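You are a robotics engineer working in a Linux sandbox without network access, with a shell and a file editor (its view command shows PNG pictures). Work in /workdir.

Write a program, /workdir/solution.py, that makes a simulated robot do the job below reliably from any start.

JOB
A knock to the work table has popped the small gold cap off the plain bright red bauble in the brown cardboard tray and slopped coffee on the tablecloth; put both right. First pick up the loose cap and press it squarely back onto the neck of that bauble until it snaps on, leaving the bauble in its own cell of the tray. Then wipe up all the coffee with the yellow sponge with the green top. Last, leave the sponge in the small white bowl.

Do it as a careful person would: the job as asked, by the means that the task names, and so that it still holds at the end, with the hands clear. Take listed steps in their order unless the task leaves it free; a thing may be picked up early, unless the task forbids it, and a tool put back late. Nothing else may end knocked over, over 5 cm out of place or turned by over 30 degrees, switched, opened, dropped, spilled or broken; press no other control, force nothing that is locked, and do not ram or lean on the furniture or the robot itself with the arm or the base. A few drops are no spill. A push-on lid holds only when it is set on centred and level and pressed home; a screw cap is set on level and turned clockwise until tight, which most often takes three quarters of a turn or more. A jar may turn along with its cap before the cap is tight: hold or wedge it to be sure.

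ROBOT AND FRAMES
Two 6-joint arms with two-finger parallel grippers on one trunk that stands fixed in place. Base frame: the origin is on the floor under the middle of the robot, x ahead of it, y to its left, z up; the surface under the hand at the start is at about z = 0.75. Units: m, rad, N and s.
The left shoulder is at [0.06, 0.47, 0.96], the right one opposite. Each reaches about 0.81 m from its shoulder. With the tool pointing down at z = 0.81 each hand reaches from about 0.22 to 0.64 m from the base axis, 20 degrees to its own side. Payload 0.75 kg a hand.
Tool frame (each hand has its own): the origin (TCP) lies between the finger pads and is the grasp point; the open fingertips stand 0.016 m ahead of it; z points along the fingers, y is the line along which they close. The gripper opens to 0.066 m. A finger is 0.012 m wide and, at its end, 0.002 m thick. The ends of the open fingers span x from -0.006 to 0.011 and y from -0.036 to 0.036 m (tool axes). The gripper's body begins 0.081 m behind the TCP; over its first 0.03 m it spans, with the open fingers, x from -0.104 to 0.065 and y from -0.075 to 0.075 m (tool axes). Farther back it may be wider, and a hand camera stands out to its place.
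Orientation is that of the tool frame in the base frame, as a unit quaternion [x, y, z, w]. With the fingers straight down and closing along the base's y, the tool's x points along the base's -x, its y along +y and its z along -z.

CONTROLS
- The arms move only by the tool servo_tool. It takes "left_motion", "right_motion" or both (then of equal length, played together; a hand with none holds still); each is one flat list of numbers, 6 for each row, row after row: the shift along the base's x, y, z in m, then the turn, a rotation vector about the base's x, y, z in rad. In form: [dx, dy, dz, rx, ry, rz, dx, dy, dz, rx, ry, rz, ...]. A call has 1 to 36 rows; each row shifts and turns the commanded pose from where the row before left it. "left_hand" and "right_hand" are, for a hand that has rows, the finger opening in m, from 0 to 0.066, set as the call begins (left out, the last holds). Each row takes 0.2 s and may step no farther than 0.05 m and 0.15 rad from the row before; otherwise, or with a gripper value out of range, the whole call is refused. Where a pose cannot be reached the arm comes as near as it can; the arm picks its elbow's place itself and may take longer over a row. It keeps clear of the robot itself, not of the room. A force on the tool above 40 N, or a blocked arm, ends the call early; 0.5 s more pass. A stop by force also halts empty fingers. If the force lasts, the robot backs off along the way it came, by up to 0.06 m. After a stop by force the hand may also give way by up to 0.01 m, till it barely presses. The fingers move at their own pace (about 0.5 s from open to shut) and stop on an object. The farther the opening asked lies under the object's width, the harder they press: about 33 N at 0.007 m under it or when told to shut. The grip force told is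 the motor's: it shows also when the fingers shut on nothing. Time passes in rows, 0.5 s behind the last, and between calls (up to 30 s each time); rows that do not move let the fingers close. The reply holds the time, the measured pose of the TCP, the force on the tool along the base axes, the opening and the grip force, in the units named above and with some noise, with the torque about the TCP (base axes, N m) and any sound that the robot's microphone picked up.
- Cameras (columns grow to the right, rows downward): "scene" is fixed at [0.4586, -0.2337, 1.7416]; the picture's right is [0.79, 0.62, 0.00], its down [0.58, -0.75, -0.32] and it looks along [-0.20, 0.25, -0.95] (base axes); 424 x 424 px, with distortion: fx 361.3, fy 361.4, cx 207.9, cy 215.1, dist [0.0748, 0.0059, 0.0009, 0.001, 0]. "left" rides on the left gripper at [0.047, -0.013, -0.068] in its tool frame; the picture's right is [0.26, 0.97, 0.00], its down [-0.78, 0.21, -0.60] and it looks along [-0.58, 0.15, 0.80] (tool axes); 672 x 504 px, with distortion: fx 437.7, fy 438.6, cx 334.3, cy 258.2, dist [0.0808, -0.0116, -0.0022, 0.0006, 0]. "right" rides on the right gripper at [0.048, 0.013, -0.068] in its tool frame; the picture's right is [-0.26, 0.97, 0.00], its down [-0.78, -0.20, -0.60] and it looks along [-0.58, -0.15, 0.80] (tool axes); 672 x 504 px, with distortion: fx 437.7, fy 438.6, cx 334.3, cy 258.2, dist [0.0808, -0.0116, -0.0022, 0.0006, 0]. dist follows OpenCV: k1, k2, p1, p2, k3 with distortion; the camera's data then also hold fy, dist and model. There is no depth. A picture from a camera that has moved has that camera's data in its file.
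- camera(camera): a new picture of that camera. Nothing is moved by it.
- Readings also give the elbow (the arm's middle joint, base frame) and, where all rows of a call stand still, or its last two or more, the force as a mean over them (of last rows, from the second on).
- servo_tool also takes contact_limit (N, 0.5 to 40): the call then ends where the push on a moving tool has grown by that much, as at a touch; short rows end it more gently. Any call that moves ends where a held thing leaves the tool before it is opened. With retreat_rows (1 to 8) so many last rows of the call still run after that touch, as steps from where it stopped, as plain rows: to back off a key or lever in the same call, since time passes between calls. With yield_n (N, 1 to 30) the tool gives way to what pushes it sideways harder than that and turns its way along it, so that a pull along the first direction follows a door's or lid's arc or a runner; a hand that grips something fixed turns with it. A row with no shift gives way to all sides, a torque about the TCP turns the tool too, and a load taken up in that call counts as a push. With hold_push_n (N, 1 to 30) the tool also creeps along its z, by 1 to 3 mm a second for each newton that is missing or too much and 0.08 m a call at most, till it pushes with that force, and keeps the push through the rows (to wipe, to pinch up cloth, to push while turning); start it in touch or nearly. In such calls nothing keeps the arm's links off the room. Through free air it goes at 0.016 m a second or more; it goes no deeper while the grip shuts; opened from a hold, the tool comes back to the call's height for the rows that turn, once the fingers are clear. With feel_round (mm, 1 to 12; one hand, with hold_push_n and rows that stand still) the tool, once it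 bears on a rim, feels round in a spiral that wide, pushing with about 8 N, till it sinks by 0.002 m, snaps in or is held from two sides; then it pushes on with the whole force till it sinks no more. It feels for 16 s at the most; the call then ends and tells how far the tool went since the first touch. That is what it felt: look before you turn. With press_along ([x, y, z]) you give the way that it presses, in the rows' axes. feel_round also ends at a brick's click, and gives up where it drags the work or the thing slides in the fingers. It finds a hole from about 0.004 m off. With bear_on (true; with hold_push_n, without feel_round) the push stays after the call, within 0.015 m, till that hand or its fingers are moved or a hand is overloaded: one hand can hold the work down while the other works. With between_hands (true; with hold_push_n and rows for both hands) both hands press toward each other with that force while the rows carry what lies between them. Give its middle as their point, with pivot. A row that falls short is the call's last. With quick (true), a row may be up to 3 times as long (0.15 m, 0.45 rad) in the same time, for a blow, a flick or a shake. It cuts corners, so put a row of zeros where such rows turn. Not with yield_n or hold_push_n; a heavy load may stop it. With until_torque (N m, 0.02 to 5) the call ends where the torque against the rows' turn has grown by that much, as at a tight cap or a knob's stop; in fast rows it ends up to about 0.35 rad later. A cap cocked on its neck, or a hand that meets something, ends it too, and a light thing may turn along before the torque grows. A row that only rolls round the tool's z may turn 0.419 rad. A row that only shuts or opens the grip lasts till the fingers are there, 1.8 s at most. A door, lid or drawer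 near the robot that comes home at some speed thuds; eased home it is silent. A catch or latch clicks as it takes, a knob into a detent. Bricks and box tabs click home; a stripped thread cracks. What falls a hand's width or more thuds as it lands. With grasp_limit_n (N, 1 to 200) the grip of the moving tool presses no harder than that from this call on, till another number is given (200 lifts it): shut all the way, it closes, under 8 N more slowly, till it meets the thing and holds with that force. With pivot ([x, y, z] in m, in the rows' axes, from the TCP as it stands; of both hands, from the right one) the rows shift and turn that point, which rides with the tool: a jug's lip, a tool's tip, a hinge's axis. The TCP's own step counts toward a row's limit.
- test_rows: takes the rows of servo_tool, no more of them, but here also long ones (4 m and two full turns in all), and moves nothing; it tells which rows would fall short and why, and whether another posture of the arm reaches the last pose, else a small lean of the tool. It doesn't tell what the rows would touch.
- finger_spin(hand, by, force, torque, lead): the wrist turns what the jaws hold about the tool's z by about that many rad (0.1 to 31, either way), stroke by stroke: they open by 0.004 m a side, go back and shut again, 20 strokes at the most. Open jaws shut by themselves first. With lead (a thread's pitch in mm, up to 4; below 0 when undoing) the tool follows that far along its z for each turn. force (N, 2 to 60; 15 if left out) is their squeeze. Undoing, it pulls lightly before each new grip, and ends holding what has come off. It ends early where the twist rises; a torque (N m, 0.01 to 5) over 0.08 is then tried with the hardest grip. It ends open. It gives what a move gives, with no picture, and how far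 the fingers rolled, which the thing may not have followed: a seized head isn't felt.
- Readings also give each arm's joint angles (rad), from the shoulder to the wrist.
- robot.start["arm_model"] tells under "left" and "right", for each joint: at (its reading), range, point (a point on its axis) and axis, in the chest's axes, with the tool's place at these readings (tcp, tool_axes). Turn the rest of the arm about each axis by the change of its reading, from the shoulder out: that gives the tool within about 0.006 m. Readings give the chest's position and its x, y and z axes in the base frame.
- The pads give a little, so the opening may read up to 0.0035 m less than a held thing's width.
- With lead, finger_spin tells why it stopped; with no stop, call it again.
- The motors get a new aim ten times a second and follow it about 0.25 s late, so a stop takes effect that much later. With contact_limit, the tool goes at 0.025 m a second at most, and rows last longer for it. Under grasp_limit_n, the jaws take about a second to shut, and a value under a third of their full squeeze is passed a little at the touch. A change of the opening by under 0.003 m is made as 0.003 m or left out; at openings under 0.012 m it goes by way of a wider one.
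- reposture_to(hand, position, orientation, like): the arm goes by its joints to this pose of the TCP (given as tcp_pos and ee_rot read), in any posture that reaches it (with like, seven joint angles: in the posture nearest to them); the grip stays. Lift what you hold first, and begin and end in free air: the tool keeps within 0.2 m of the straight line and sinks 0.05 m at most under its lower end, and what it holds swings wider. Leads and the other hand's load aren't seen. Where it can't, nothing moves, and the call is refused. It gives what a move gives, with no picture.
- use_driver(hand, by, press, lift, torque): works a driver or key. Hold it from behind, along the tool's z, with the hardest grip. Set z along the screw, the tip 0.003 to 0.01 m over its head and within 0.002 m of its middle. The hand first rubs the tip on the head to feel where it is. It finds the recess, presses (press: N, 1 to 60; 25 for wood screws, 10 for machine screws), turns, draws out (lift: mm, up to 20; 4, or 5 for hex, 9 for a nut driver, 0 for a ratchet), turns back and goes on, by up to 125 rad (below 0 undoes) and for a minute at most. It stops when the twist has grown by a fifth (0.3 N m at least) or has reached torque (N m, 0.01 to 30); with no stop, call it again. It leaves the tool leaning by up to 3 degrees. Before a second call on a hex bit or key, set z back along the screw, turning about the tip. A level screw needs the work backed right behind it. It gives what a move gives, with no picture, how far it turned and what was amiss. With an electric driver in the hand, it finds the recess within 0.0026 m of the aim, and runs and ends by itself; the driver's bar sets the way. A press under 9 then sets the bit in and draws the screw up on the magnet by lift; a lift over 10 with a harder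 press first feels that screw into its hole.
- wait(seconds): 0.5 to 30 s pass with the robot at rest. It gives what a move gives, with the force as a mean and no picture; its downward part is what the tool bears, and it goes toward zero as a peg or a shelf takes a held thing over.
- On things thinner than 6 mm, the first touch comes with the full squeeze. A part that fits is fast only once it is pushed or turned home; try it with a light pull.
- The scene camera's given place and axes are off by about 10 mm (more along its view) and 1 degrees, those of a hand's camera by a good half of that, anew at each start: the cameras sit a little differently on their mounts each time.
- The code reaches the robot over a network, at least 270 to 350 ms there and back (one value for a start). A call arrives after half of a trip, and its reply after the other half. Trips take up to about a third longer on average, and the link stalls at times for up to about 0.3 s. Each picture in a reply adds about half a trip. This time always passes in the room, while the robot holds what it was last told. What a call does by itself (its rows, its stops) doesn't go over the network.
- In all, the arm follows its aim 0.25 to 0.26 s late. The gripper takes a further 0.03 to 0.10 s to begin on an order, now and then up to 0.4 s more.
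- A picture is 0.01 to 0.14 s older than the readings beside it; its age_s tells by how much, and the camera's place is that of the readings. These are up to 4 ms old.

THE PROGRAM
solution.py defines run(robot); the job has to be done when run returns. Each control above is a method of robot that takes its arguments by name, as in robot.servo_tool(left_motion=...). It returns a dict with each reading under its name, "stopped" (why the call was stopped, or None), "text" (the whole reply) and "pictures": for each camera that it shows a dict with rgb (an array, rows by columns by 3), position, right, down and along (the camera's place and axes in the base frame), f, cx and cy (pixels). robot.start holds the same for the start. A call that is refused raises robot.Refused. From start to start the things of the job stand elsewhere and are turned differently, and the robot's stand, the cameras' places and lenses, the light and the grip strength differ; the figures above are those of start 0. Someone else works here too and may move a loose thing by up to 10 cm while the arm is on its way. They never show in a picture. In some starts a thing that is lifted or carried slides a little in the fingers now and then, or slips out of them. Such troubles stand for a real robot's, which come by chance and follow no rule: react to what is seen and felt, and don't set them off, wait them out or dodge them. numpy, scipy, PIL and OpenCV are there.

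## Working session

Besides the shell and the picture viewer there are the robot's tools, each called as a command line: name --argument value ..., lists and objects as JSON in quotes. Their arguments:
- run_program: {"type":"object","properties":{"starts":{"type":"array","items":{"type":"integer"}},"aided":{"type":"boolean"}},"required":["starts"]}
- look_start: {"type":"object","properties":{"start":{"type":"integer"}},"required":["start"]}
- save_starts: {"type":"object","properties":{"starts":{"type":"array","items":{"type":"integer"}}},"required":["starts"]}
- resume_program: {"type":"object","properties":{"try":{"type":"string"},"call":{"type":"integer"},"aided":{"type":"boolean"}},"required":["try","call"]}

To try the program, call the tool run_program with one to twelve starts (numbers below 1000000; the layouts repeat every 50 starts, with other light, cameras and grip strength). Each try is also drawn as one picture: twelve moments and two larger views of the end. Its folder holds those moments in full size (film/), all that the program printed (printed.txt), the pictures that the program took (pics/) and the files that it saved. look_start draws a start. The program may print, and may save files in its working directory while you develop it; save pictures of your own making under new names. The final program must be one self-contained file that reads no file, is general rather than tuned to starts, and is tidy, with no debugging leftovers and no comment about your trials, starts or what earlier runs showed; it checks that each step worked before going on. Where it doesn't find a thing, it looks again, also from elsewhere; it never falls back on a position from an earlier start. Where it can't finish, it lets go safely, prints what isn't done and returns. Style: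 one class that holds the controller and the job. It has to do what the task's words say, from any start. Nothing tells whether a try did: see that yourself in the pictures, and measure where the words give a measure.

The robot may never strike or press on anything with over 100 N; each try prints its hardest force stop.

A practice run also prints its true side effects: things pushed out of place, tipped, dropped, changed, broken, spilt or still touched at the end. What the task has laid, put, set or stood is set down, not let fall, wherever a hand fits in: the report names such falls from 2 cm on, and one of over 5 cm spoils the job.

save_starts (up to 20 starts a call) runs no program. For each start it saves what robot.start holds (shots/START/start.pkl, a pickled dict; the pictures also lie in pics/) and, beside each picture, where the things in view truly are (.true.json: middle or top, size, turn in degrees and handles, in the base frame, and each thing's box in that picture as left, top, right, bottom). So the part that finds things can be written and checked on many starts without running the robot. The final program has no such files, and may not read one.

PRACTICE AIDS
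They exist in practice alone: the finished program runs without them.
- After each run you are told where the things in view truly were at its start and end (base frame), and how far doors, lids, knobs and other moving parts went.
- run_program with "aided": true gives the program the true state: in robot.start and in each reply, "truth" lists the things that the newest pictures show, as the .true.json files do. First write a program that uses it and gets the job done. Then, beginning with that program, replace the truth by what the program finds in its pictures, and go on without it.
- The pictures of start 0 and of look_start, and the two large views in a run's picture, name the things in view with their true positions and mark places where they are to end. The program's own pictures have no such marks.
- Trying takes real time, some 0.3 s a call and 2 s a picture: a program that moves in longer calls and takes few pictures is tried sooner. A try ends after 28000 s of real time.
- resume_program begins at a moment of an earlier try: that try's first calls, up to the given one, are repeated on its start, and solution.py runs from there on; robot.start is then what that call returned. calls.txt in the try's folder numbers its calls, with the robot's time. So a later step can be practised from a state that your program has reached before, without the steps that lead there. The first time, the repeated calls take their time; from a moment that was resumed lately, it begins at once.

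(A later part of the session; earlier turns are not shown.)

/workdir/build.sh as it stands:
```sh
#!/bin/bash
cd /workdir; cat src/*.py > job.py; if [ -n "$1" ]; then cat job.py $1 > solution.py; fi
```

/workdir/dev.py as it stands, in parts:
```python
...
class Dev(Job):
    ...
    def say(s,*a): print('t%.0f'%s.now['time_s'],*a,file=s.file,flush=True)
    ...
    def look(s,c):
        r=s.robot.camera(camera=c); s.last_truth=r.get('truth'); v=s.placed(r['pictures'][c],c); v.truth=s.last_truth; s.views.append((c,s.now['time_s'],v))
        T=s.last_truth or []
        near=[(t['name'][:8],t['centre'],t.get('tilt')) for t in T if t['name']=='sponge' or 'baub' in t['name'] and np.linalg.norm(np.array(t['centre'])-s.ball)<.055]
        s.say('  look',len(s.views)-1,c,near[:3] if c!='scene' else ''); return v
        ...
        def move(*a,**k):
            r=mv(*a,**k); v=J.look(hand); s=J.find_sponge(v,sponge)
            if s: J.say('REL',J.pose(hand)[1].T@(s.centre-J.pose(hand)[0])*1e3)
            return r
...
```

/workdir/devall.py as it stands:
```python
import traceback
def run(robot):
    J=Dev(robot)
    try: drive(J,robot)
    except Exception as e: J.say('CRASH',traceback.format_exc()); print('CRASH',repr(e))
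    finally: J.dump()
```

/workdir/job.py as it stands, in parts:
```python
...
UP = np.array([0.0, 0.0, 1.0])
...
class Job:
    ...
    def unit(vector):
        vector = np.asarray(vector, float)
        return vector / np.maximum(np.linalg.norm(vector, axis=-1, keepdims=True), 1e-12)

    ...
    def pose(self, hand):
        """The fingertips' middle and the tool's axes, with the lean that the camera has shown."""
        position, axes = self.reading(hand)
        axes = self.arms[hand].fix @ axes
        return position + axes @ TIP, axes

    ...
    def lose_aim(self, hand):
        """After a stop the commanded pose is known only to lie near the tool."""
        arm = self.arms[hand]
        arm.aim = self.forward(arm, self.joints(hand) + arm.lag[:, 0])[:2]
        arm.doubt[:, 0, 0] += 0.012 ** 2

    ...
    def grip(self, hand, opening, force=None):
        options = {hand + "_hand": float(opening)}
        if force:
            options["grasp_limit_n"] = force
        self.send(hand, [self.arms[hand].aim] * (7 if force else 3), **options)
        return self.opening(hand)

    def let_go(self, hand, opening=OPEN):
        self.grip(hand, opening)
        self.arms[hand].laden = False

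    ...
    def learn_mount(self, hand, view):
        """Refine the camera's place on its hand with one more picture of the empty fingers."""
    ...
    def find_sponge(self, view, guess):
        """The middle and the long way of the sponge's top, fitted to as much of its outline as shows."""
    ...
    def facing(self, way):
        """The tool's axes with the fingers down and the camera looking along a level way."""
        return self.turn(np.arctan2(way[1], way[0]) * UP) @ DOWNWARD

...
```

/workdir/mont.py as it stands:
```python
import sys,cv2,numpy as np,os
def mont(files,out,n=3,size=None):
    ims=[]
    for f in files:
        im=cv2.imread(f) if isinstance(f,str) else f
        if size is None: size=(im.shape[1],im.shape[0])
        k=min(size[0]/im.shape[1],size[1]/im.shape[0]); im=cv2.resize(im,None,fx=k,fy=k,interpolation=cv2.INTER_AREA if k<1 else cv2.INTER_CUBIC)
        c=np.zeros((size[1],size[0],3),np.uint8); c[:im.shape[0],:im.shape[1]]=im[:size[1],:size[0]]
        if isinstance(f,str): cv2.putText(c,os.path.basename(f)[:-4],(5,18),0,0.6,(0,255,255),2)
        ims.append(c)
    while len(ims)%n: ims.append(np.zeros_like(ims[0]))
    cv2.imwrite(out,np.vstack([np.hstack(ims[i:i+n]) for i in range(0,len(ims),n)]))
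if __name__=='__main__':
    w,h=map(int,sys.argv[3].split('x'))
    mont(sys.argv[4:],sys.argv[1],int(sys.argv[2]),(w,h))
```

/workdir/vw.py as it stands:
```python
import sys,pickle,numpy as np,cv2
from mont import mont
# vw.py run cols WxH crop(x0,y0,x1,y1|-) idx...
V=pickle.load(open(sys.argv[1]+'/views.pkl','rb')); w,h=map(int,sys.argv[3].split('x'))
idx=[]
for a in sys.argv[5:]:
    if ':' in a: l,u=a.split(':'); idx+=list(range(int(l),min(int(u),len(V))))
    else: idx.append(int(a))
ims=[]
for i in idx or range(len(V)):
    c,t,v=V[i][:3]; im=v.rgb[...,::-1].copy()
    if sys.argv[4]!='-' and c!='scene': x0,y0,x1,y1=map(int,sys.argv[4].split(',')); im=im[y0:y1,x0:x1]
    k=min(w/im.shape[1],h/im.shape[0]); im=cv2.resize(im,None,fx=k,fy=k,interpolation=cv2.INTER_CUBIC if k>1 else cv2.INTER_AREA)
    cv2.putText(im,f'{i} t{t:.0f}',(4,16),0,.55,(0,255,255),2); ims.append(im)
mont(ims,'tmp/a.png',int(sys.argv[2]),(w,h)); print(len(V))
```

```bash
cd /workdir; for s in 37 27; do echo == $s; sed -n '/locate (view.*way=.*score=-/,/CRASH/p' runs/031_start$s/log.txt | grep -v spot_bowl| sed 's/length=.*score/score/' | cut -c1-130 ; done; python vw.py runs/031_start37 4 400x300 - 12:16 >/dev/null; cp tmp/a.png tmp/a1.png; python vw.py runs/031_start27 4 400x300 - 12:16; python -c "
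import cv2,numpy as np
cv2.imwrite('tmp/b.png',np.vstack([cv2.imread('tmp/%s.png'%n) for n in('a1','a')]))"
```

```text
== 37
t50 locate (view {centre=[ 280.  -216.1  782. ] way=[994.5 104.7   0. ] score=-0.003365})
t54    . r [ 277.4 -215.8  822. ] F [-2.8 -4.2 -2.7] w 65.9 g 0 q [ 47  11 122   5  46  37]  
t54   look 10 right [('sponge', [0.28, -0.212, 0.766], None)]
t54 find_sponge {centre=[ 279.7 -214.7  782. ] way=[995.4  95.6   0. ] score=1.005}
t57    . r [ 278.  -214.9  792.5] F [-5.7 -4.9 -1.9] w 65.9 g 0 q [ 47  16 123   6  41  37]  
t57   look 11 right [('sponge', [0.28, -0.212, 0.766], None)]
t57 find_sponge {centre=[ 280.2 -214.1  782. ] way=[995.7  92.6   0. ] score=1.006}
t59    . r [ 279.9 -214.   787.7] F [-3.6 -3.3 -1.6] w 65.9 g 0 q [ 47  17 123   6  40  37]  
t59   look 12 right [('sponge', [0.28, -0.212, 0.766], None)]
t59 find_sponge {centre=[ 279.9 -213.9  782. ] way=[995.8  91.7   0. ] score=1.003}
t59 REL [0.  0.1 5.7]
t62    . r [ 280.7 -214.4  780.7] F [ 0.6  1.7 -1.3] w 65.9 g 0 q [ 47  18 123   6  39  37]  
t62   look 13 right [('sponge', [0.28, -0.212, 0.766], None)]
t62 find_sponge {centre=[ 280.1 -213.7  782. ] way=[995.7  92.5   0. ] score=1.002}
t62 REL [ 0.5  0.7 -1.3]
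t66    . r [ 280.3 -214.2  772.9] F [-5.8 -5.8  0. ] w 65.9 g 0 q [ 47  19 123   6  37  37]  
t66   look 14 right [('sponge', [0.28, -0.211, 0.767], None)]
t66 find_sponge {centre=[ 282.3 -213.8  782. ] way=[992.8 120.1   0. ] score=0.9957}
t66 REL [-2.1  0.2 -9.1]
t69    . r [ 280.8 -212.2  760.2] F [-5.  -3.9  2. ] w 65.9 g 0 q [ 47  21 123   7  35  36]  
t69   look 15 right [('sponge', [0.279, -0.206, 0.773], None)]
t69 find_sponge None
t71    . r [ 280.5 -213.6  758. ] F [-3.7 -4.8 -0.1] w 65.9 g 0 q [ 47  21 123   6  35  37]  
t71   look 16 right [('sponge', [0.275, -0.212, 0.783], None)]
t71 find_sponge None
t71   look 17 right [('sponge', [0.275, -0.214, 0.783], None)]
t71 CRASH Traceback (most recent call last):
== 27
t48 locate (view {centre=[ 358.6 -319.1  782. ] way=[ 148.3 -988.9    0. ] score=-0.004436})
t54    . r [ 356.1 -319.1  820.5] F [1.2 0.8 0. ] w 66.0 g 0 q [ 26  13 120   3  50 -74]  
t54   look 9 right [('sponge', [0.357, -0.318, 0.766], None)]
t54 find_sponge {centre=[ 359.5 -320.5  782. ] way=[ 146.8 -989.2    0. ] score=0.9993}
t56    . r [ 359.7 -319.9  795.5] F [-2.1  0.5 -1.3] w 66.0 g 0 q [ 26  16 122   2  44 -74]  
t56   look 10 right [('sponge', [0.357, -0.318, 0.766], None)]
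t56 find_sponge {centre=[ 359.  -321.2  782. ] way=[ 147.6 -989.     0. ] score=0.9923}
t59    . r [ 358.9 -321.   787.2] F [-0.3 -1.3 -1.7] w 66.0 g 0 q [ 26  17 122   2  43 -74]  
t59   look 11 right [('sponge', [0.357, -0.318, 0.766], None)]
t59 find_sponge {centre=[ 359.1 -321.1  782. ] way=[ 146.  -989.3    0. ] score=0.9933}
t59 REL [ 0.1 -0.2  5.2]
t62    . r [ 358.9 -321.3  780.9] F [-0.3  0.  -0.2] w 66.0 g 0 q [ 26  18 123   2  41 -74]  
t62   look 12 right [('sponge', [0.357, -0.318, 0.766], None)]
t62 find_sponge {centre=[ 359.2 -321.2  782. ] way=[ 147.  -989.1    0. ] score=0.9916}
t62 REL [-0.  -0.4 -1.1]
t66    . r [ 359.5 -321.   771.9] F [ 2.7  0.1 -0.4] w 66.0 g 0 q [ 26  19 123   2  40 -73]  
t66   look 13 right [('sponge', [0.358, -0.318, 0.766], None)]
t66 find_sponge {centre=[ 359.7 -321.5  782. ] way=[ 150.  -988.7    0. ] score=0.9869}
t66 REL [  0.6  -0.1 -10.1]
t69    . r [ 357.6 -320.4  758.2] F [ 1.7  2.3 -1.6] w 66.0 g 0 q [ 26  21 123   3  37 -74]  
t69   look 14 right [('sponge', [0.358, -0.318, 0.766], None)]
t69 find_sponge {centre=[ 359.7 -322.1  782. ] way=[ 144.6 -989.5    0. ] score=0.9712}
t69 REL [  1.9  -1.8 -23.8]
t69   look 15 right [('sponge', [0.358, -0.318, 0.766], None)]
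t69 CRASH Traceback (most recent call last):
16
```

View /workdir/tmp/b.png

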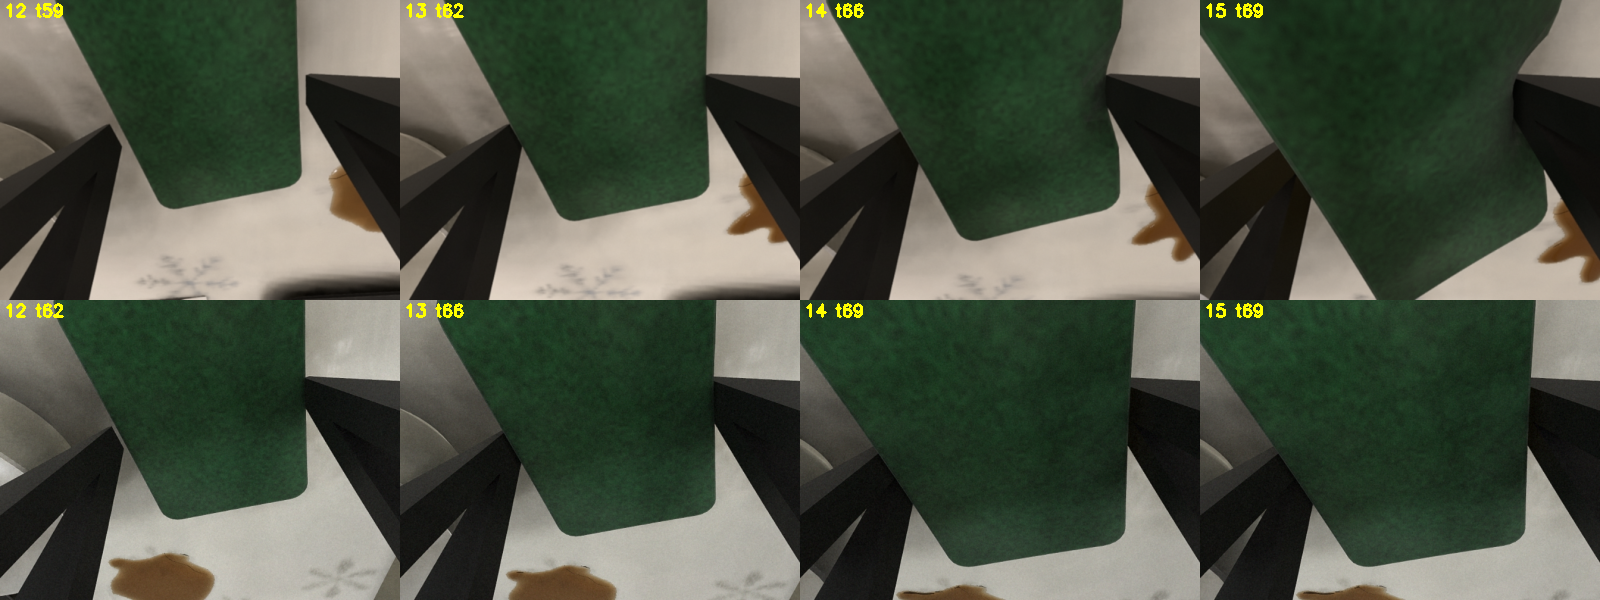

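```bash
cd /workdir
grep -n "" runs/031_start27/calls.txt | sed -n 20,26p
cat > devx.py <<'E'
def drive(J,robot):
    h='right'; J.lose_aim(h)
    tip,ax=J.pose(h); c=np.r_[tip[:2],.782]
    for op,z,w in ((.050,.766,.016),(.050,.760,.020),(.040,.764,.010)):
        J.say('TRY',op,z,w)
        J.move(h,c+.008*UP,ax,right_hand=op)
        J.move(h,np.r_[c[:2],z],ax,.005,learn=False); J.look(h)
        J.grip(h,w,200); J.grip(h,w); J.look(h)
        J.move(h,c+.04*UP,ax,.01); robot.wait(seconds=5); J.look(h); J.look('scene')
        J.move(h,c-.008*UP,ax,.01,learn=False); J.look(h)
        J.grip(h,op); J.move(h,c+.03*UP,ax,.01); v=J.look(h)
        s=J.find_sponge(v,SimpleNamespace(centre=c,way=-ax[:,0]))
        if s: c=s.centre
E
cat devbase.py devall.py devx.py > dev.py; ./build.sh dev.py
```

```text
20:20 53.9 s camera
21:21 56.4 s servo_tool
22:22 56.9 s camera
23:23 59.2 s servo_tool
24:24 59.7 s camera
25:25 62.5 s servo_tool
26:26 62.9 s camera
```

resume_program --try "031_start27" --call 23 --aided true

```text
start 27: the program ran to its end; ended at 148 s after 47 calls; force stops 0; side effects: sponge was laid on the spill, not wiped over it; picture: runs/032_start27/film.png
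truly, at the start (base frame, m): plain bauble middle [0.374, 0.228, 0.786], turned -90.0 degrees; sponge middle [0.357, -0.318, 0.766]; weighing bowl middle [0.46, -0.3, 0.774], turned -90.0 degrees; bauble cap middle [0.374, 0.084, 0.823], turned -90.0 degrees; bauble cap middle [0.374, 0.156, 0.823], turned -90.0 degrees; bauble cap middle [0.374, 0.012, 0.823], turned -90.0 degrees; bauble cap middle [0.446, 0.084, 0.823], turned -90.0 degrees; bauble cap middle [0.446, 0.156, 0.823], turned -90.0 degrees; plain bauble middle [0.374, 0.084, 0.786], turned -90.0 degrees; plain bauble middle [0.374, 0.156, 0.786], turned -90.0 degrees; plain bauble middle [0.374, 0.012, 0.786], turned -90.0 degrees; bauble cap middle [0.446, 0.228, 0.823], turned -90.0 degrees; plain bauble middle [0.446, 0.084, 0.786], turned -90.0 degrees; plain bauble middle [0.446, 0.156, 0.786], turned -90.0 degrees; bauble tray middle [0.41, 0.12, 0.764], turned -90.0 degrees; plain bauble middle [0.446, 0.228, 0.786], turned -90.0 degrees
truly, at the end (base frame, m): plain bauble middle [0.374, 0.228, 0.786], turned -90.0 degrees; sponge middle [0.384, -0.316, 0.766]; weighing bowl middle [0.467, -0.299, 0.774], turned -89.0 degrees; kitchen scale tare button middle [0.539, -0.205, 0.769], slid to -0.0 (shut 0.0, open 0.002); transfer sheet middle [0.57, -0.33, 0.751], its own corners [[0.525, -0.285, 0.75], [0.525, -0.375, 0.75], [0.615, -0.375, 0.75], [0.615, -0.285, 0.75]], 100% lying open; rubber stamp middle [0.54, -0.44, 0.789], turned -90.0 degrees; kitchen scale middle [0.625, -0.15, 0.759], turned -90.0 degrees; bauble cap middle [0.29, -0.03, 0.759], turned -90.0 degrees; gift card middle [0.545, -0.56, 0.75], turned -90.0 degrees; ink pad middle [0.68, -0.44, 0.758], turned -90.0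 degrees; bauble cap middle [0.374, 0.012, 0.823], turned -90.0 degrees; plain bauble middle [0.374, 0.012, 0.786], turned -90.0 degrees; bauble top half middle [0.76, -0.3, 0.819], turned -90.0 degrees; fillable bauble middle [0.76, -0.3, 0.773], turned -90.0 degrees; wooden ring stand middle [0.76, -0.3, 0.757], turned -90.0 degrees; bauble cap middle [0.374, 0.084, 0.823], turned -90.0 degrees
truly, parts that move: kitchen scale tare button slides from 0 (shut) to 2 (open) mm: -0 at the start, -0 to -0 on the way, -0 at the end; turntable switch slides from 0 (shut) to 14 (open) mm: 0 at the start, 0 to 0 on the way, 0 at the end; turntable plate turns from 0 (shut) to 360 (open) degrees: 0 at the start, 0 to 0 on the way, 0 at the end; heat press switch slides from 0 (shut) to 14 (open) mm: 0 at the start, 0 to 0 on the way, 0 at the end
```

```bash
cd /workdir; cat runs/032_start27/log.txt | sed 's/q \[.*\]//' | cut -c1-150; python vw.py runs/032_start27 6 280x210 -
```

```text
t59 TRY 0.05 0.766 0.016
t63    . r [ 358.3 -321.1  788.6] F [ 4.6  2.1 -2.8] w 50.1 g 0   
t66    . r [ 360.4 -320.3  770.2] F [0.3 0.1 6.1] w 50.2 g 0   
t66   look 0 right [('sponge', [0.357, -0.318, 0.765], None)]
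t68    . r [ 360.8 -320.1  770.4] F [2.5 1.1 3. ] w 16.0 g 2  stopped in row 1 (right hand): the held thing left the tool; the commanded pose is now t
t68 !! stopped in row 1 (right hand): the held thing left the tool; the commanded pose is now the measured one
t70    . r [ 361.2 -320.   770.8] F [2.2 0.3 3.2] w 16.0 g 1   
t70   look 1 right [('sponge', [0.357, -0.318, 0.765], None)]
t74    . r [ 358.2 -320.6  819.9] F [ 4.4  3.3 -1.3] w 15.6 g 0   
t74   look 2 right [('sponge', [0.355, -0.319, 0.766], None)]
t74   look 3 scene 
t84    . r [ 359.4 -320.6  776.8] F [3.6 2.  4.6] w 15.5 g 0   
t84   look 4 right [('sponge', [0.356, -0.319, 0.766], None)]
t87    . r [ 359.8 -320.4  777. ] F [0.  0.5 1. ] w 50.1 g 0   
t89    . r [ 357.1 -320.9  811.8] F [ 1.7  2.  -3.2] w 50.4 g 0   
t89   look 5 right [('sponge', [0.354, -0.319, 0.766], None)]
t89 find_sponge {centre=[ 351.  -320.3  782. ] way=[-135.4  990.8    0. ] score=1.026}
t89 TRY 0.05 0.76 0.02
t92    . r [ 350.5 -321.1  790.9] F [-5.9 -2.8 -2.4] w 50.4 g 0   
t95    . r [ 353.  -319.1  765.5] F [-7.  -4.5  9.9] w 50.1 g 2   
t95   look 6 right [('sponge', [0.355, -0.318, 0.765], None)]
t98    . r [ 354.8 -318.3  767.6] F [0.5 0.1 6.4] w 19.8 g 5  stopped in row 2 (right hand): the held thing left the tool; the commanded pose is now t
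t98 !! stopped in row 2 (right hand): the held thing left the tool; the commanded pose is now the measured one
t100    . r [ 355.2 -318.2  767.9] F [ 0.2 -0.6  6.4] w 19.6 g 5   
t100   look 7 right [('sponge', [0.355, -0.318, 0.765], None)]
t103    . r [ 348.6 -322.1  817.8] F [ 1.   2.  -0.2] w 21.2 g 0   
t103   look 8 right [('sponge', [0.368, -0.318, 0.766], None)]
t103   look 9 scene 
t113    . r [ 352.6 -318.7  776.1] F [0.1 2.  2.4] w 18.5 g 1   
t113   look 10 right [('sponge', [0.368, -0.318, 0.766], None)]
t115    . r [ 352.5 -318.6  776.2] F [-0.8  0.1  1.2] w 50.1 g 0   
t118    . r [ 351.8 -319.9  812.5] F [ 1.2  1.6 -3.3] w 50.4 g 0   
t118   look 11 right [('sponge', [0.382, -0.316, 0.766], None)]
t118 find_sponge {centre=[ 378.8 -316.7  782. ] way=[-91.6 995.8   0. ] score=1.02}
t118 TRY 0.04 0.764 0.01
t121    . r [ 378.7 -316.6  790. ] F [-3.6 -1.6 -3.2] w 40.4 g 0   
t124    . r [ 381.3 -315.1  768.9] F [-1.  -0.2  7.4] w 40.4 g 0   
t124   look 12 right [('sponge', [0.382, -0.316, 0.765], None)]
t127    . r [ 381.2 -314.9  769.2] F [ 0.8 -0.5  3.4] w 12.7 g 1  stopped in row 2 (right hand): the held thing left the tool; the commanded pose is n
t127 !! stopped in row 2 (right hand): the held thing left the tool; the commanded pose is now the measured one
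t129    . r [ 381.2 -315.4  769.7] F [-3.  -2.3  4.8] w 10.4 g 0   
t129   look 13 right [('sponge', [0.383, -0.316, 0.766], None)]
t132    . r [ 377.4 -317.6  820.2] F [-2.7 -1.4 -1.5] w 9.7 g 0   
t132   look 14 right [('sponge', [0.382, -0.316, 0.766], None)]
t132   look 15 scene 
t143    . r [ 380.6 -316.2  776.2] F [-1.6 -0.9  2.3] w 9.6 g 0   
t143   look 16 right [('sponge', [0.382, -0.316, 0.766], None)]
t145    . r [ 380.6 -315.7  776.4] F [ 0.2 -0.3  3.1] w 38.6 g 0   
t148    . r [ 378.  -316.1  811.5] F [ 0.8  2.1 -2.2] w 39.6 g 0   
t148   look 17 right [('sponge', [0.384, -0.316, 0.766], None)]
t148 find_sponge {centre=[ 381.7 -316.6  782. ] way=[-74.9 997.2   0. ] score=1.027}
18
```

View /workdir/tmp/a.png

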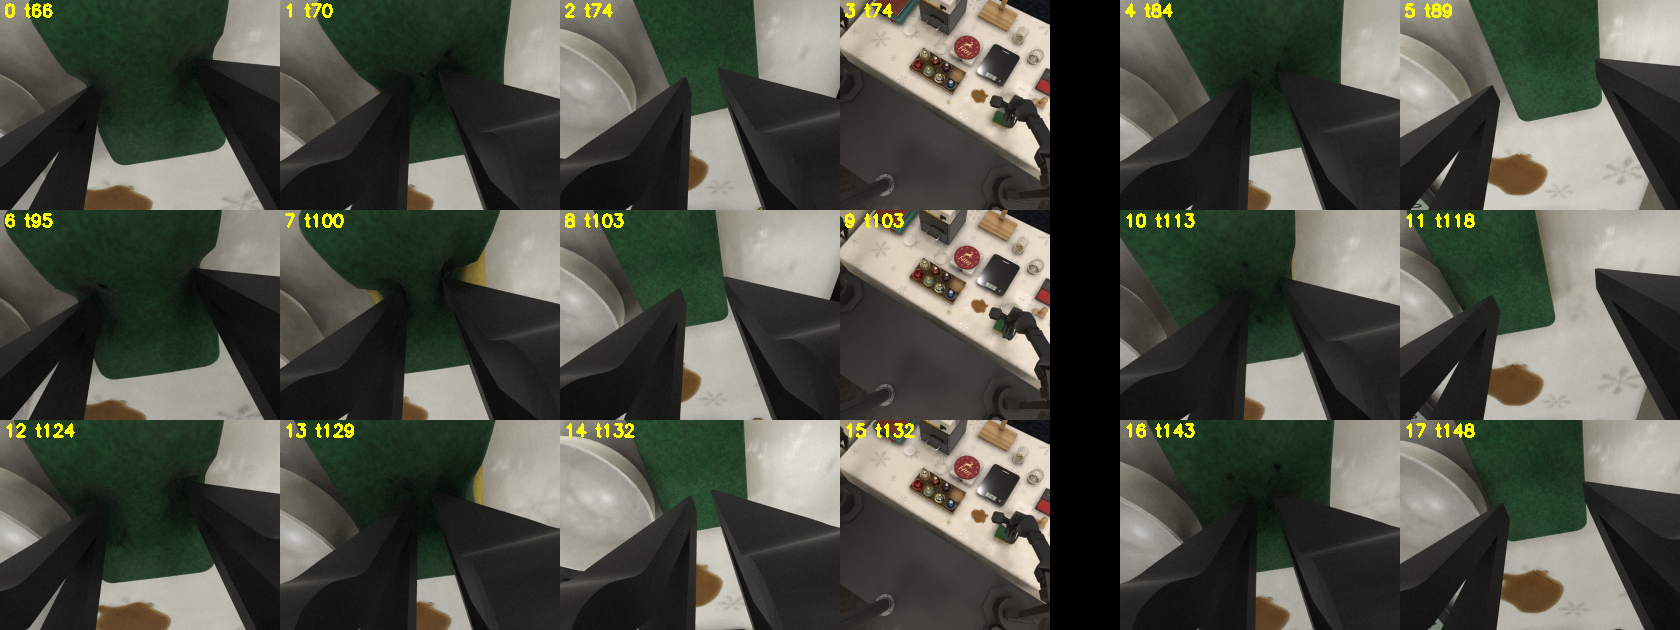

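```bash
cd /workdir
cat > devx.py <<'E'
def drive(J,robot):
    h='right'; J.lose_aim(h)
    tip,ax=J.pose(h); c=np.r_[tip[:2],.782]
    J.move(h,c+.03*UP,ax); v=J.look(h); J.learn_mount(h,v)
    for off in (.0015,-.0015,.003,-.003):
        J.move(h,c+.008*UP,ax); v=J.look(h); J.learn_mount(h,v)
        s=J.find_sponge(v,SimpleNamespace(centre=c,way=-ax[:,0])); c=s.centre; ax=J.facing(s.way*np.sign(s.way@-ax[:,0])); y=ax[:,1]
        J.say('TRY',off)
        for i in range(4):
            J.move(h,c+off*y+.005*UP,ax)
            if abs((J.pose(h)[0]-c)@y-off)<.0005: break
        J.move(h,c+off*y-.007*UP,ax,.003,learn=False); J.look(h)
        for w in (.003,-.003):
            J.move(h,c+w*y*-np.sign(off)-.007*UP,ax,.003,learn=False); J.look(h)
        J.move(h,c-.007*UP,ax,.003,learn=False); J.look(h)
E
cat devbase.py devall.py devx.py > dev.py; ./build.sh dev.py
```

```text
(no output)
```

resume_program --try "031_start27" --call 23 --aided true

```text
start 27: the program ran to its end; ended at 141 s after 52 calls; force stops 0; side effects: sponge is still touched; sponge was laid on the spill, not wiped over it; picture: runs/033_start27/film.png
truly, at the start (base frame, m): plain bauble middle [0.374, 0.228, 0.786], turned -90.0 degrees; sponge middle [0.357, -0.318, 0.766]; weighing bowl middle [0.46, -0.3, 0.774], turned -90.0 degrees; bauble cap middle [0.374, 0.084, 0.823], turned -90.0 degrees; bauble cap middle [0.374, 0.156, 0.823], turned -90.0 degrees; bauble cap middle [0.374, 0.012, 0.823], turned -90.0 degrees; bauble cap middle [0.446, 0.084, 0.823], turned -90.0 degrees; bauble cap middle [0.446, 0.156, 0.823], turned -90.0 degrees; plain bauble middle [0.374, 0.084, 0.786], turned -90.0 degrees; plain bauble middle [0.374, 0.156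, 0.786], turned -90.0 degrees; plain bauble middle [0.374, 0.012, 0.786], turned -90.0 degrees; bauble cap middle [0.446, 0.228, 0.823], turned -90.0 degrees; plain bauble middle [0.446, 0.084, 0.786], turned -90.0 degrees; plain bauble middle [0.446, 0.156, 0.786], turned -90.0 degrees; bauble tray middle [0.41, 0.12, 0.764], turned -90.0 degrees; plain bauble middle [0.446, 0.228, 0.786], turned -90.0 degrees
truly, at the end (base frame, m): plain bauble middle [0.374, 0.228, 0.786], turned -90.0 degrees; sponge middle [0.354, -0.305, 0.768]; weighing bowl middle [0.46, -0.3, 0.774], turned -90.0 degrees; kitchen scale tare button middle [0.539, -0.205, 0.769], slid to -0.0 (shut 0.0, open 0.002); transfer sheet middle [0.57, -0.33, 0.751], its own corners [[0.525, -0.285, 0.75], [0.525, -0.375, 0.75], [0.615, -0.375, 0.75], [0.615, -0.285, 0.75]], 100% lying open; rubber stamp middle [0.54, -0.44, 0.789], turned -90.0 degrees; bauble cap middle [0.29, -0.03, 0.759], turned -90.0 degrees; kitchen scale middle [0.625, -0.15, 0.759], turned -90.0 degrees; plain bauble middle [0.374, 0.012, 0.786], turned -90.0 degrees; bauble cap middle [0.374, 0.012, 0.823], turned -90.0 degrees; gift card middle [0.545, -0.56, 0.75], turned -90.0 degrees; ink pad middle [0.68, -0.44, 0.758], turned -90.0 degrees; plain bauble middle [0.374, 0.084, 0.786], turned -90.0 degrees; bauble cap middle [0.374, 0.084, 0.823], turned -90.0 degrees; plain bauble middle [0.446, 0.084, 0.786], turned -90.0 degrees; bauble cap middle [0.446, 0.084, 0.823], turned -90.0 degrees
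truly, parts that move: kitchen scale tare button slides from 0 (shut) to 2 (open) mm: -0 at the start, -0 to -0 on the way, -0 at the end; heat press switch slides from 0 (shut) to 14 (open) mm: 0 at the start, 0 to 0 on the way, 0 at the end
```

```bash
cd /workdir; cat runs/033_start27/log.txt | sed 's/ w 6.*//; s/right ..(.sponge.,//' | cut -c1-110; python vw.py runs/033_start27 4 400x300 - 2:6 7:11 12:16 17:21
```

```text
t63    . r [ 357.5 -321.4  810.7] F [ 2.7  1.6 -2.6]
t63   look 0 right [('sponge', [0.357, -0.318, 0.766], None)]
t66    . r [ 358.8 -320.9  790.9] F [-5.  -2.5 -2.2]
t66   look 1 right [('sponge', [0.357, -0.318, 0.766], None)]
t66 find_sponge {centre=[ 356.6 -319.7  782. ] way=[-141.5  989.9    0. ] score=0.9934}
t66 TRY 0.0015
t69    . r [ 356.3 -320.1  786.8] F [ 4.9  2.3 -3.2]
t71    . r [ 355.5 -319.7  787. ] F [ 2.   0.7 -3.6]
t74    . r [ 355.2 -319.7  776. ] F [-0.3  0.3 -2. ]
t74   look 2 right [('sponge', [0.357, -0.318, 0.766], None)]
t77    . r [ 359.7 -319.1  775.7] F [ 1.9  0.7 -0.3]
t77   look 3 right [('sponge', [0.36, -0.318, 0.77], None)]
t80    . r [ 354.1 -319.8  775.9] F [ 1.3  1.  -2.4]
t80   look 4 right [('sponge', [0.357, -0.318, 0.766], None)]
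t82    . r [ 356.5 -319.6  775.3] F [-3.9 -2.2 -1.5]
t82   look 5 right [('sponge', [0.358, -0.318, 0.767], None)]
t85    . r [ 356.5 -319.5  789.6] F [ 4.2  2.7 -3.5]
t85   look 6 right [('sponge', [0.357, -0.318, 0.766], None)]
t85 find_sponge {centre=[ 356.3 -320.4  782. ] way=[-139.5  990.2    0. ] score=0.9902}
t85 TRY -0.0015
t88    . r [ 358.7 -320.5  787.7] F [-1.1 -1.2 -1.2]
t90    . r [ 357.5 -319.9  787.7] F [ 0.9  0.7 -1.7]
t93    . r [ 356.5 -320.4  774.8] F [ 0.6  1.7 -0.9]
t93   look 7 right [('sponge', [0.357, -0.318, 0.766], None)]
t96    . r [ 353.2 -321.2  774.7] F [ 4.   2.  -1.6]
t96   look 8 right [('sponge', [0.354, -0.318, 0.766], None)]
t99    . r [ 358.4 -319.3  775.2] F [-4.7 -0.9 -2.1]
t99   look 9 right [('sponge', [0.358, -0.317, 0.766], None)]
t102    . r [ 356.8 -320.4  774.5] F [ 4.9  1.3 -1.5]
t102   look 10 right [('sponge', [0.357, -0.317, 0.766], None)]
t105    . r [ 356.1 -320.1  789.4] F [ 4.   3.5 -2.4]
t105   look 11 right [('sponge', [0.356, -0.316, 0.778], None)]
t105 find_sponge {centre=[ 355.8 -309.7  782. ] way=[-73.2 997.3   0. ] score=1.141}
t105 TRY 0.003
t107    . r [ 352.7 -310.9  786.3] F [-3.8 -2.2 -2.3]
t110    . r [ 352.7 -310.   775.2] F [-4.2 -2.4 -3.3]
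t110   look 12 right [('sponge', [0.353, -0.306, 0.767], None)]
t113    . r [ 360.3 -307.5  775.5] F [ 8.   5.4 -0.5]
t113   look 13 right [('sponge', [0.359, -0.305, 0.769], None)]
t116    . r [ 353.8 -309.8  775.6] F [ 3.6  1.4 -0.7]
t116   look 14 right [('sponge', [0.355, -0.305, 0.766], None)]
t119    . r [ 355.7 -309.   774.9] F [-4.2 -0.5 -2.3]
t119   look 15 right [('sponge', [0.355, -0.305, 0.767], None)]
t122    . r [ 356.7 -309.   789.6] F [ 4.6  2.  -3.5]
t122   look 16 right [('sponge', [0.355, -0.305, 0.766], None)]
t122 find_sponge {centre=[ 354.5 -307.7  782. ] way=[  -7.1 1000.     0. ] score=0.9911}
t122 TRY -0.003
t124    . r [ 358.2 -307.8  787.7] F [ 3.7  3.1 -0.1]
t127    . r [ 354.9 -308.   786.7] F [-1.9 -1.1 -3.7]
t129    . r [ 357.1 -308.   787.1] F [-5.3 -2.7 -2.3]
t132    . r [ 356.1 -308.1  774.3] F [ 0.7  0.7 -2.4]
t132   look 17 right [('sponge', [0.354, -0.305, 0.767], None)]
t135    . r [ 352.4 -308.3  775.9] F [ 1.9  0.9 -1. ]
t135   look 18 right [('sponge', [0.353, -0.305, 0.769], None)]
t138    . r [ 356.5 -307.7  775.2] F [-4.5 -1.2 -0.5]
t138   look 19 right [('sponge', [0.355, -0.305, 0.767], None)]
t140    . r [ 354.1 -308.3  775.3] F [-3.  -1.2 -2.6]
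t140   look 20 right [('sponge', [0.353, -0.305, 0.768], None)]
21
```

View /workdir/tmp/a.png

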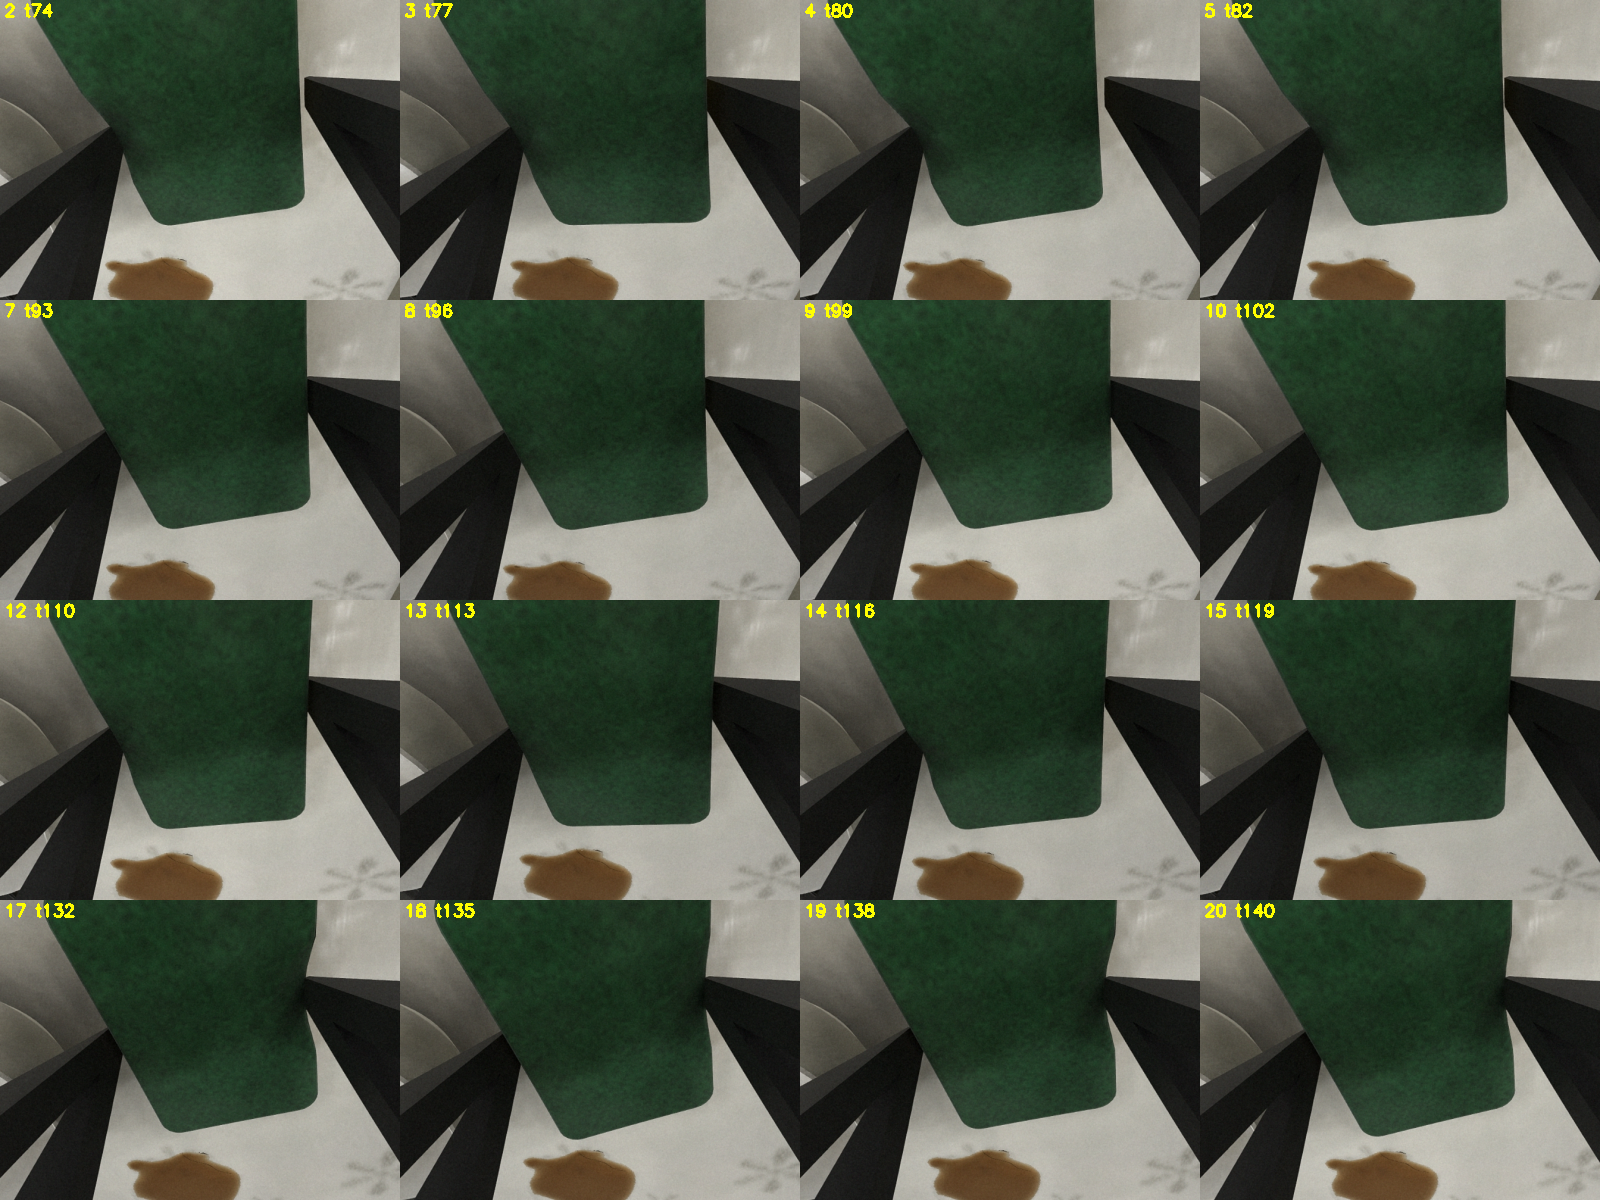

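```bash
cd /workdir
grep -E " 14[3-7]\.. s" runs/030_start45/calls.txt
cat > devx.py <<'E'
def drive(J,robot):
    h='right'; J.lose_aim(h)
    tip,ax=J.pose(h); J.look(h)
    J.let_go(h); J.look(h)
    for i in range(1,9):
        J.move(h,tip-.005*i*ax[:,2],ax,.003,learn=False); J.look(h)
    J.move(h,tip-.09*ax[:,2],ax); J.look(h)
E
cat devbase.py devall.py devx.py > dev.py; ./build.sh dev.py
```

```text
53 145.2 s servo_tool
54 146.9 s servo_tool
```

resume_program --try "030_start45" --call 53 --aided true

```text
start 45: the program ran to its end; ended at 177 s after 23 calls; force stops 0; side effects: sponge is still touched; picture: runs/034_start45/film.png
truly, at the start (base frame, m): plain bauble middle [0.424, 0.328, 0.786], turned -90.0 degrees; sponge middle [0.373, -0.165, 0.766]; weighing bowl middle [0.514, -0.217, 0.774], turned -4.0 degrees; bauble cap middle [0.424, 0.256, 0.823], turned -90.0 degrees; bauble cap middle [0.424, 0.184, 0.823], turned -90.0 degrees; bauble cap middle [0.424, 0.112, 0.823], turned -90.0 degrees; plain bauble middle [0.424, 0.256, 0.786], turned -90.0 degrees; bauble cap middle [0.496, 0.256, 0.823], turned -90.0 degrees; plain bauble middle [0.424, 0.184, 0.786], turned -90.0 degrees; bauble cap middle [0.496, 0.184, 0.823], turned -90.0 degrees; bauble cap middle [0.496, 0.328, 0.823], turned -90.0 degrees; plain bauble middle [0.424, 0.112, 0.786], turned -90.0 degrees; plain bauble middle [0.496, 0.256, 0.786], turned -90.0 degrees; plain bauble middle [0.496, 0.184, 0.786], turned -90.0 degrees; bauble tray middle [0.46, 0.22, 0.764], turned -90.0 degrees; plain bauble middle [0.496, 0.328, 0.786], turned -90.0 degrees
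truly, at the end (base frame, m): plain bauble middle [0.424, 0.328, 0.786], turned -90.0 degrees; sponge middle [0.499, -0.198, 0.849]; weighing bowl middle [0.507, -0.218, 0.774], turned -7.0 degrees; kitchen scale tare button middle [0.589, -0.105, 0.769], slid to -0.0 (shut 0.0, open 0.002); transfer sheet middle [0.62, -0.23, 0.751], its own corners [[0.575, -0.185, 0.75], [0.575, -0.275, 0.75], [0.665, -0.275, 0.75], [0.665, -0.185, 0.75]], 100% lying open; rubber stamp middle [0.59, -0.34, 0.789], turned -90.0 degrees; kitchen scale middle [0.675, -0.05, 0.759], turned -90.0 degrees; ink pad middle [0.73, -0.34, 0.758], turned -90.0 degrees; gift card middle [0.595, -0.46, 0.75], turned -90.0 degrees; bauble cap middle [0.424, 0.112, 0.823], turned -90.0 degrees; plain bauble middle [0.424, 0.112, 0.786], turned -90.0 degrees; bauble cap middle [0.34, 0.07, 0.759], turned -90.0 degrees; bauble cap middle [0.496, 0.328, 0.823], turned -90.0 degrees; bauble cap middle [0.424, 0.256, 0.823], turned -90.0 degrees; turntable switch middle [0.579, 0.157, 0.767], slid to 0.0 (shut 0.0, open 0.014); bauble cap middle [0.496, 0.184, 0.823], turned -90.0 degrees
truly, parts that move: kitchen scale tare button slides from 0 (shut) to 2 (open) mm: -0 at the start, -0 to -0 on the way, -0 at the end; turntable switch slides from 0 (shut) to 14 (open) mm: 0 at the start, 0 to 0 on the way, 0 at the end; turntable plate turns from 0 (shut) to 360 (open) degrees: 0 at the start, 0 to 0 on the way, 0 at the end; cash box lid turns from 0 (shut) to 105 (open) degrees: -0 at the start, -0 to -0 on the way, -0 at the end
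```

```bash
cd /workdir; cat runs/034_start45/log.txt | sed 's/ w 6.*//; s/right ..(.sponge.,//' | cut -c1-110; python vw.py runs/034_start45 4 400x300 - 
```

```text
t145   look 0 right [('sponge', [0.517, -0.233, 0.801], None)]
t148    . r [ 514.8 -231.   791.5] F [ 0.9  0.  -2.9]
t148   look 1 right [('sponge', [0.516, -0.231, 0.801], None)]
t151    . r [ 512.9 -228.5  793.9] F [ 4.3  4.7 -2.5]
t151   look 2 right [('sponge', [0.515, -0.231, 0.801], None)]
t154    . r [ 510.6 -229.2  796.2] F [ 4.3  3.2 -3.8]
t154   look 3 right [('sponge', [0.513, -0.231, 0.802], None)]
t158    . r [ 510.9 -224.   803.2] F [ 9.8  8.5 -2.8]
t158   look 4 right [('sponge', [0.514, -0.23, 0.801], None)]
t161    . r [ 508.6 -224.2  805.1] F [ 7.3  7.1 -3. ]
t161   look 5 right [('sponge', [0.514, -0.231, 0.8], None)]
t164    . r [ 508.9 -221.9  810.9] F [10.   7.5 -2.7]
t164   look 6 right [('sponge', [0.514, -0.231, 0.8], None)]
t167    . r [ 505.  -221.5  812.7] F [ 0.5 -0.1 -3.7]
t167   look 7 right [('sponge', [0.512, -0.23, 0.802], None)]
t170    . r [ 505.3 -216.6  819.3] F [14.2 12.8 -0.9]
t170   look 8 right [('sponge', [0.513, -0.227, 0.808], None)]
t173    . r [ 503.1 -218.   822.5] F [ 0.5  0.9 -3.8]
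t173   look 9 right [('sponge', [0.51, -0.227, 0.811], None)]
t176    . r [ 492.7 -195.5  866.2] F [15.9 15.  -1.2]
t176   look 10 right [('sponge', [0.499, -0.198, 0.849], None)]
11
```

View /workdir/tmp/a.png

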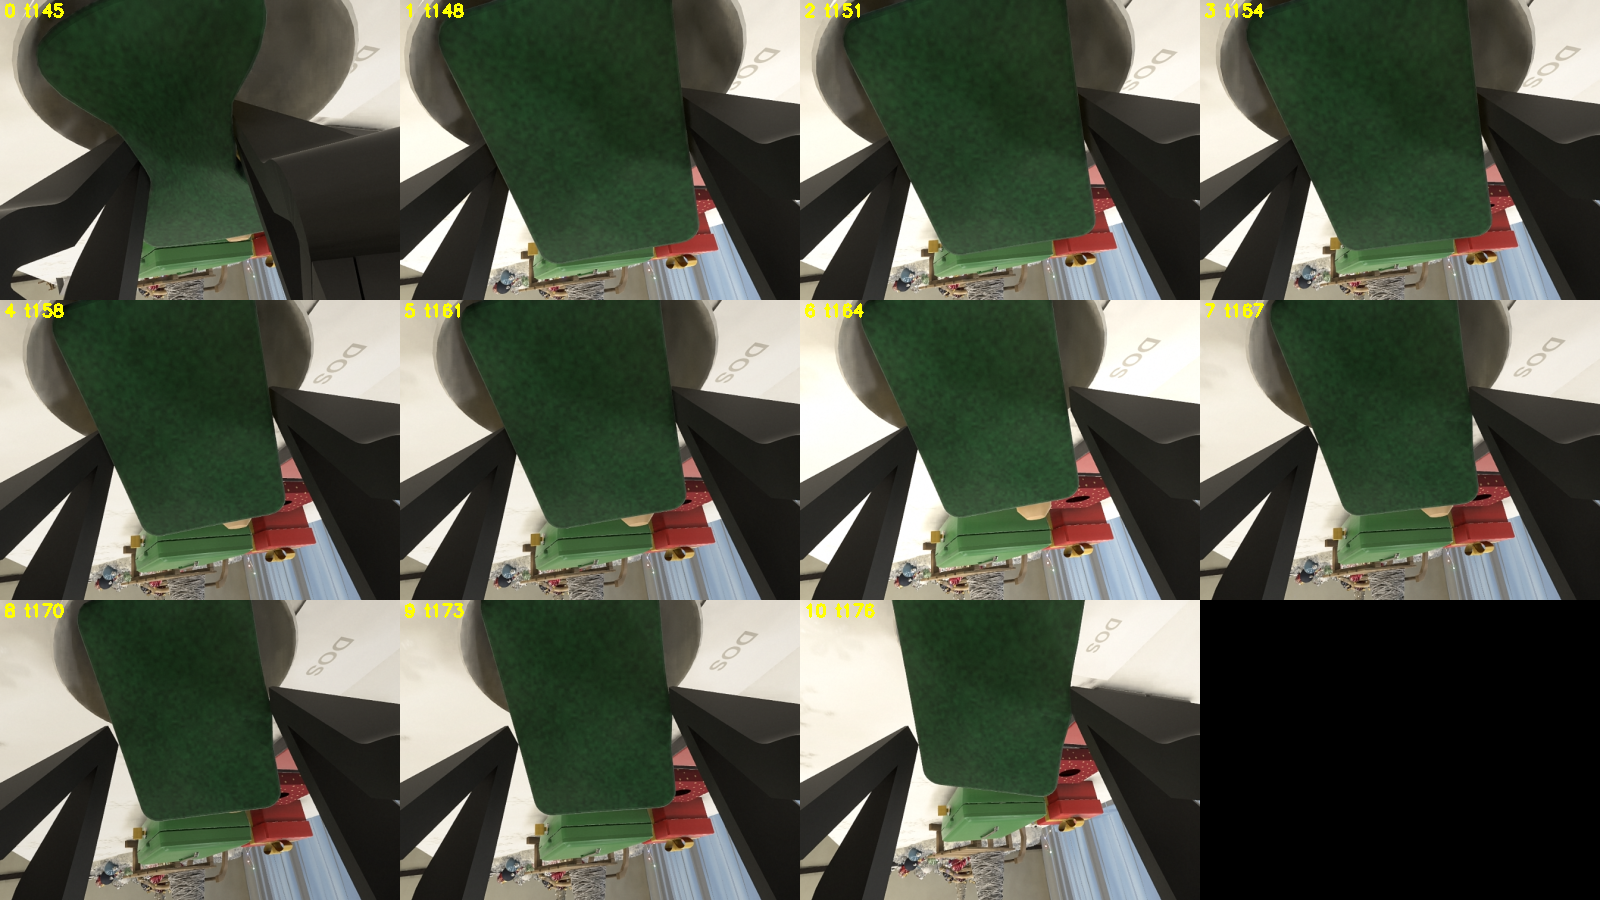

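```bash
cd /workdir
cat > devx.py <<'E'
def drive(J,robot):
    h='right'; J.lose_aim(h)
    tip,ax=J.pose(h); way=J.unit(-ax[:,0]*[1,1,0])
    J.let_go(h); J.look(h)
    for i in range(1,6):
        J.move(h,tip+i*(-.009*way+.005*UP),ax,.004,learn=False); J.look(h)
    J.move(h,tip-.05*way+.07*UP,ax); J.look(h)
E
cat devbase.py devall.py devx.py > dev.py; ./build.sh dev.py
```

```text
(no output)
```

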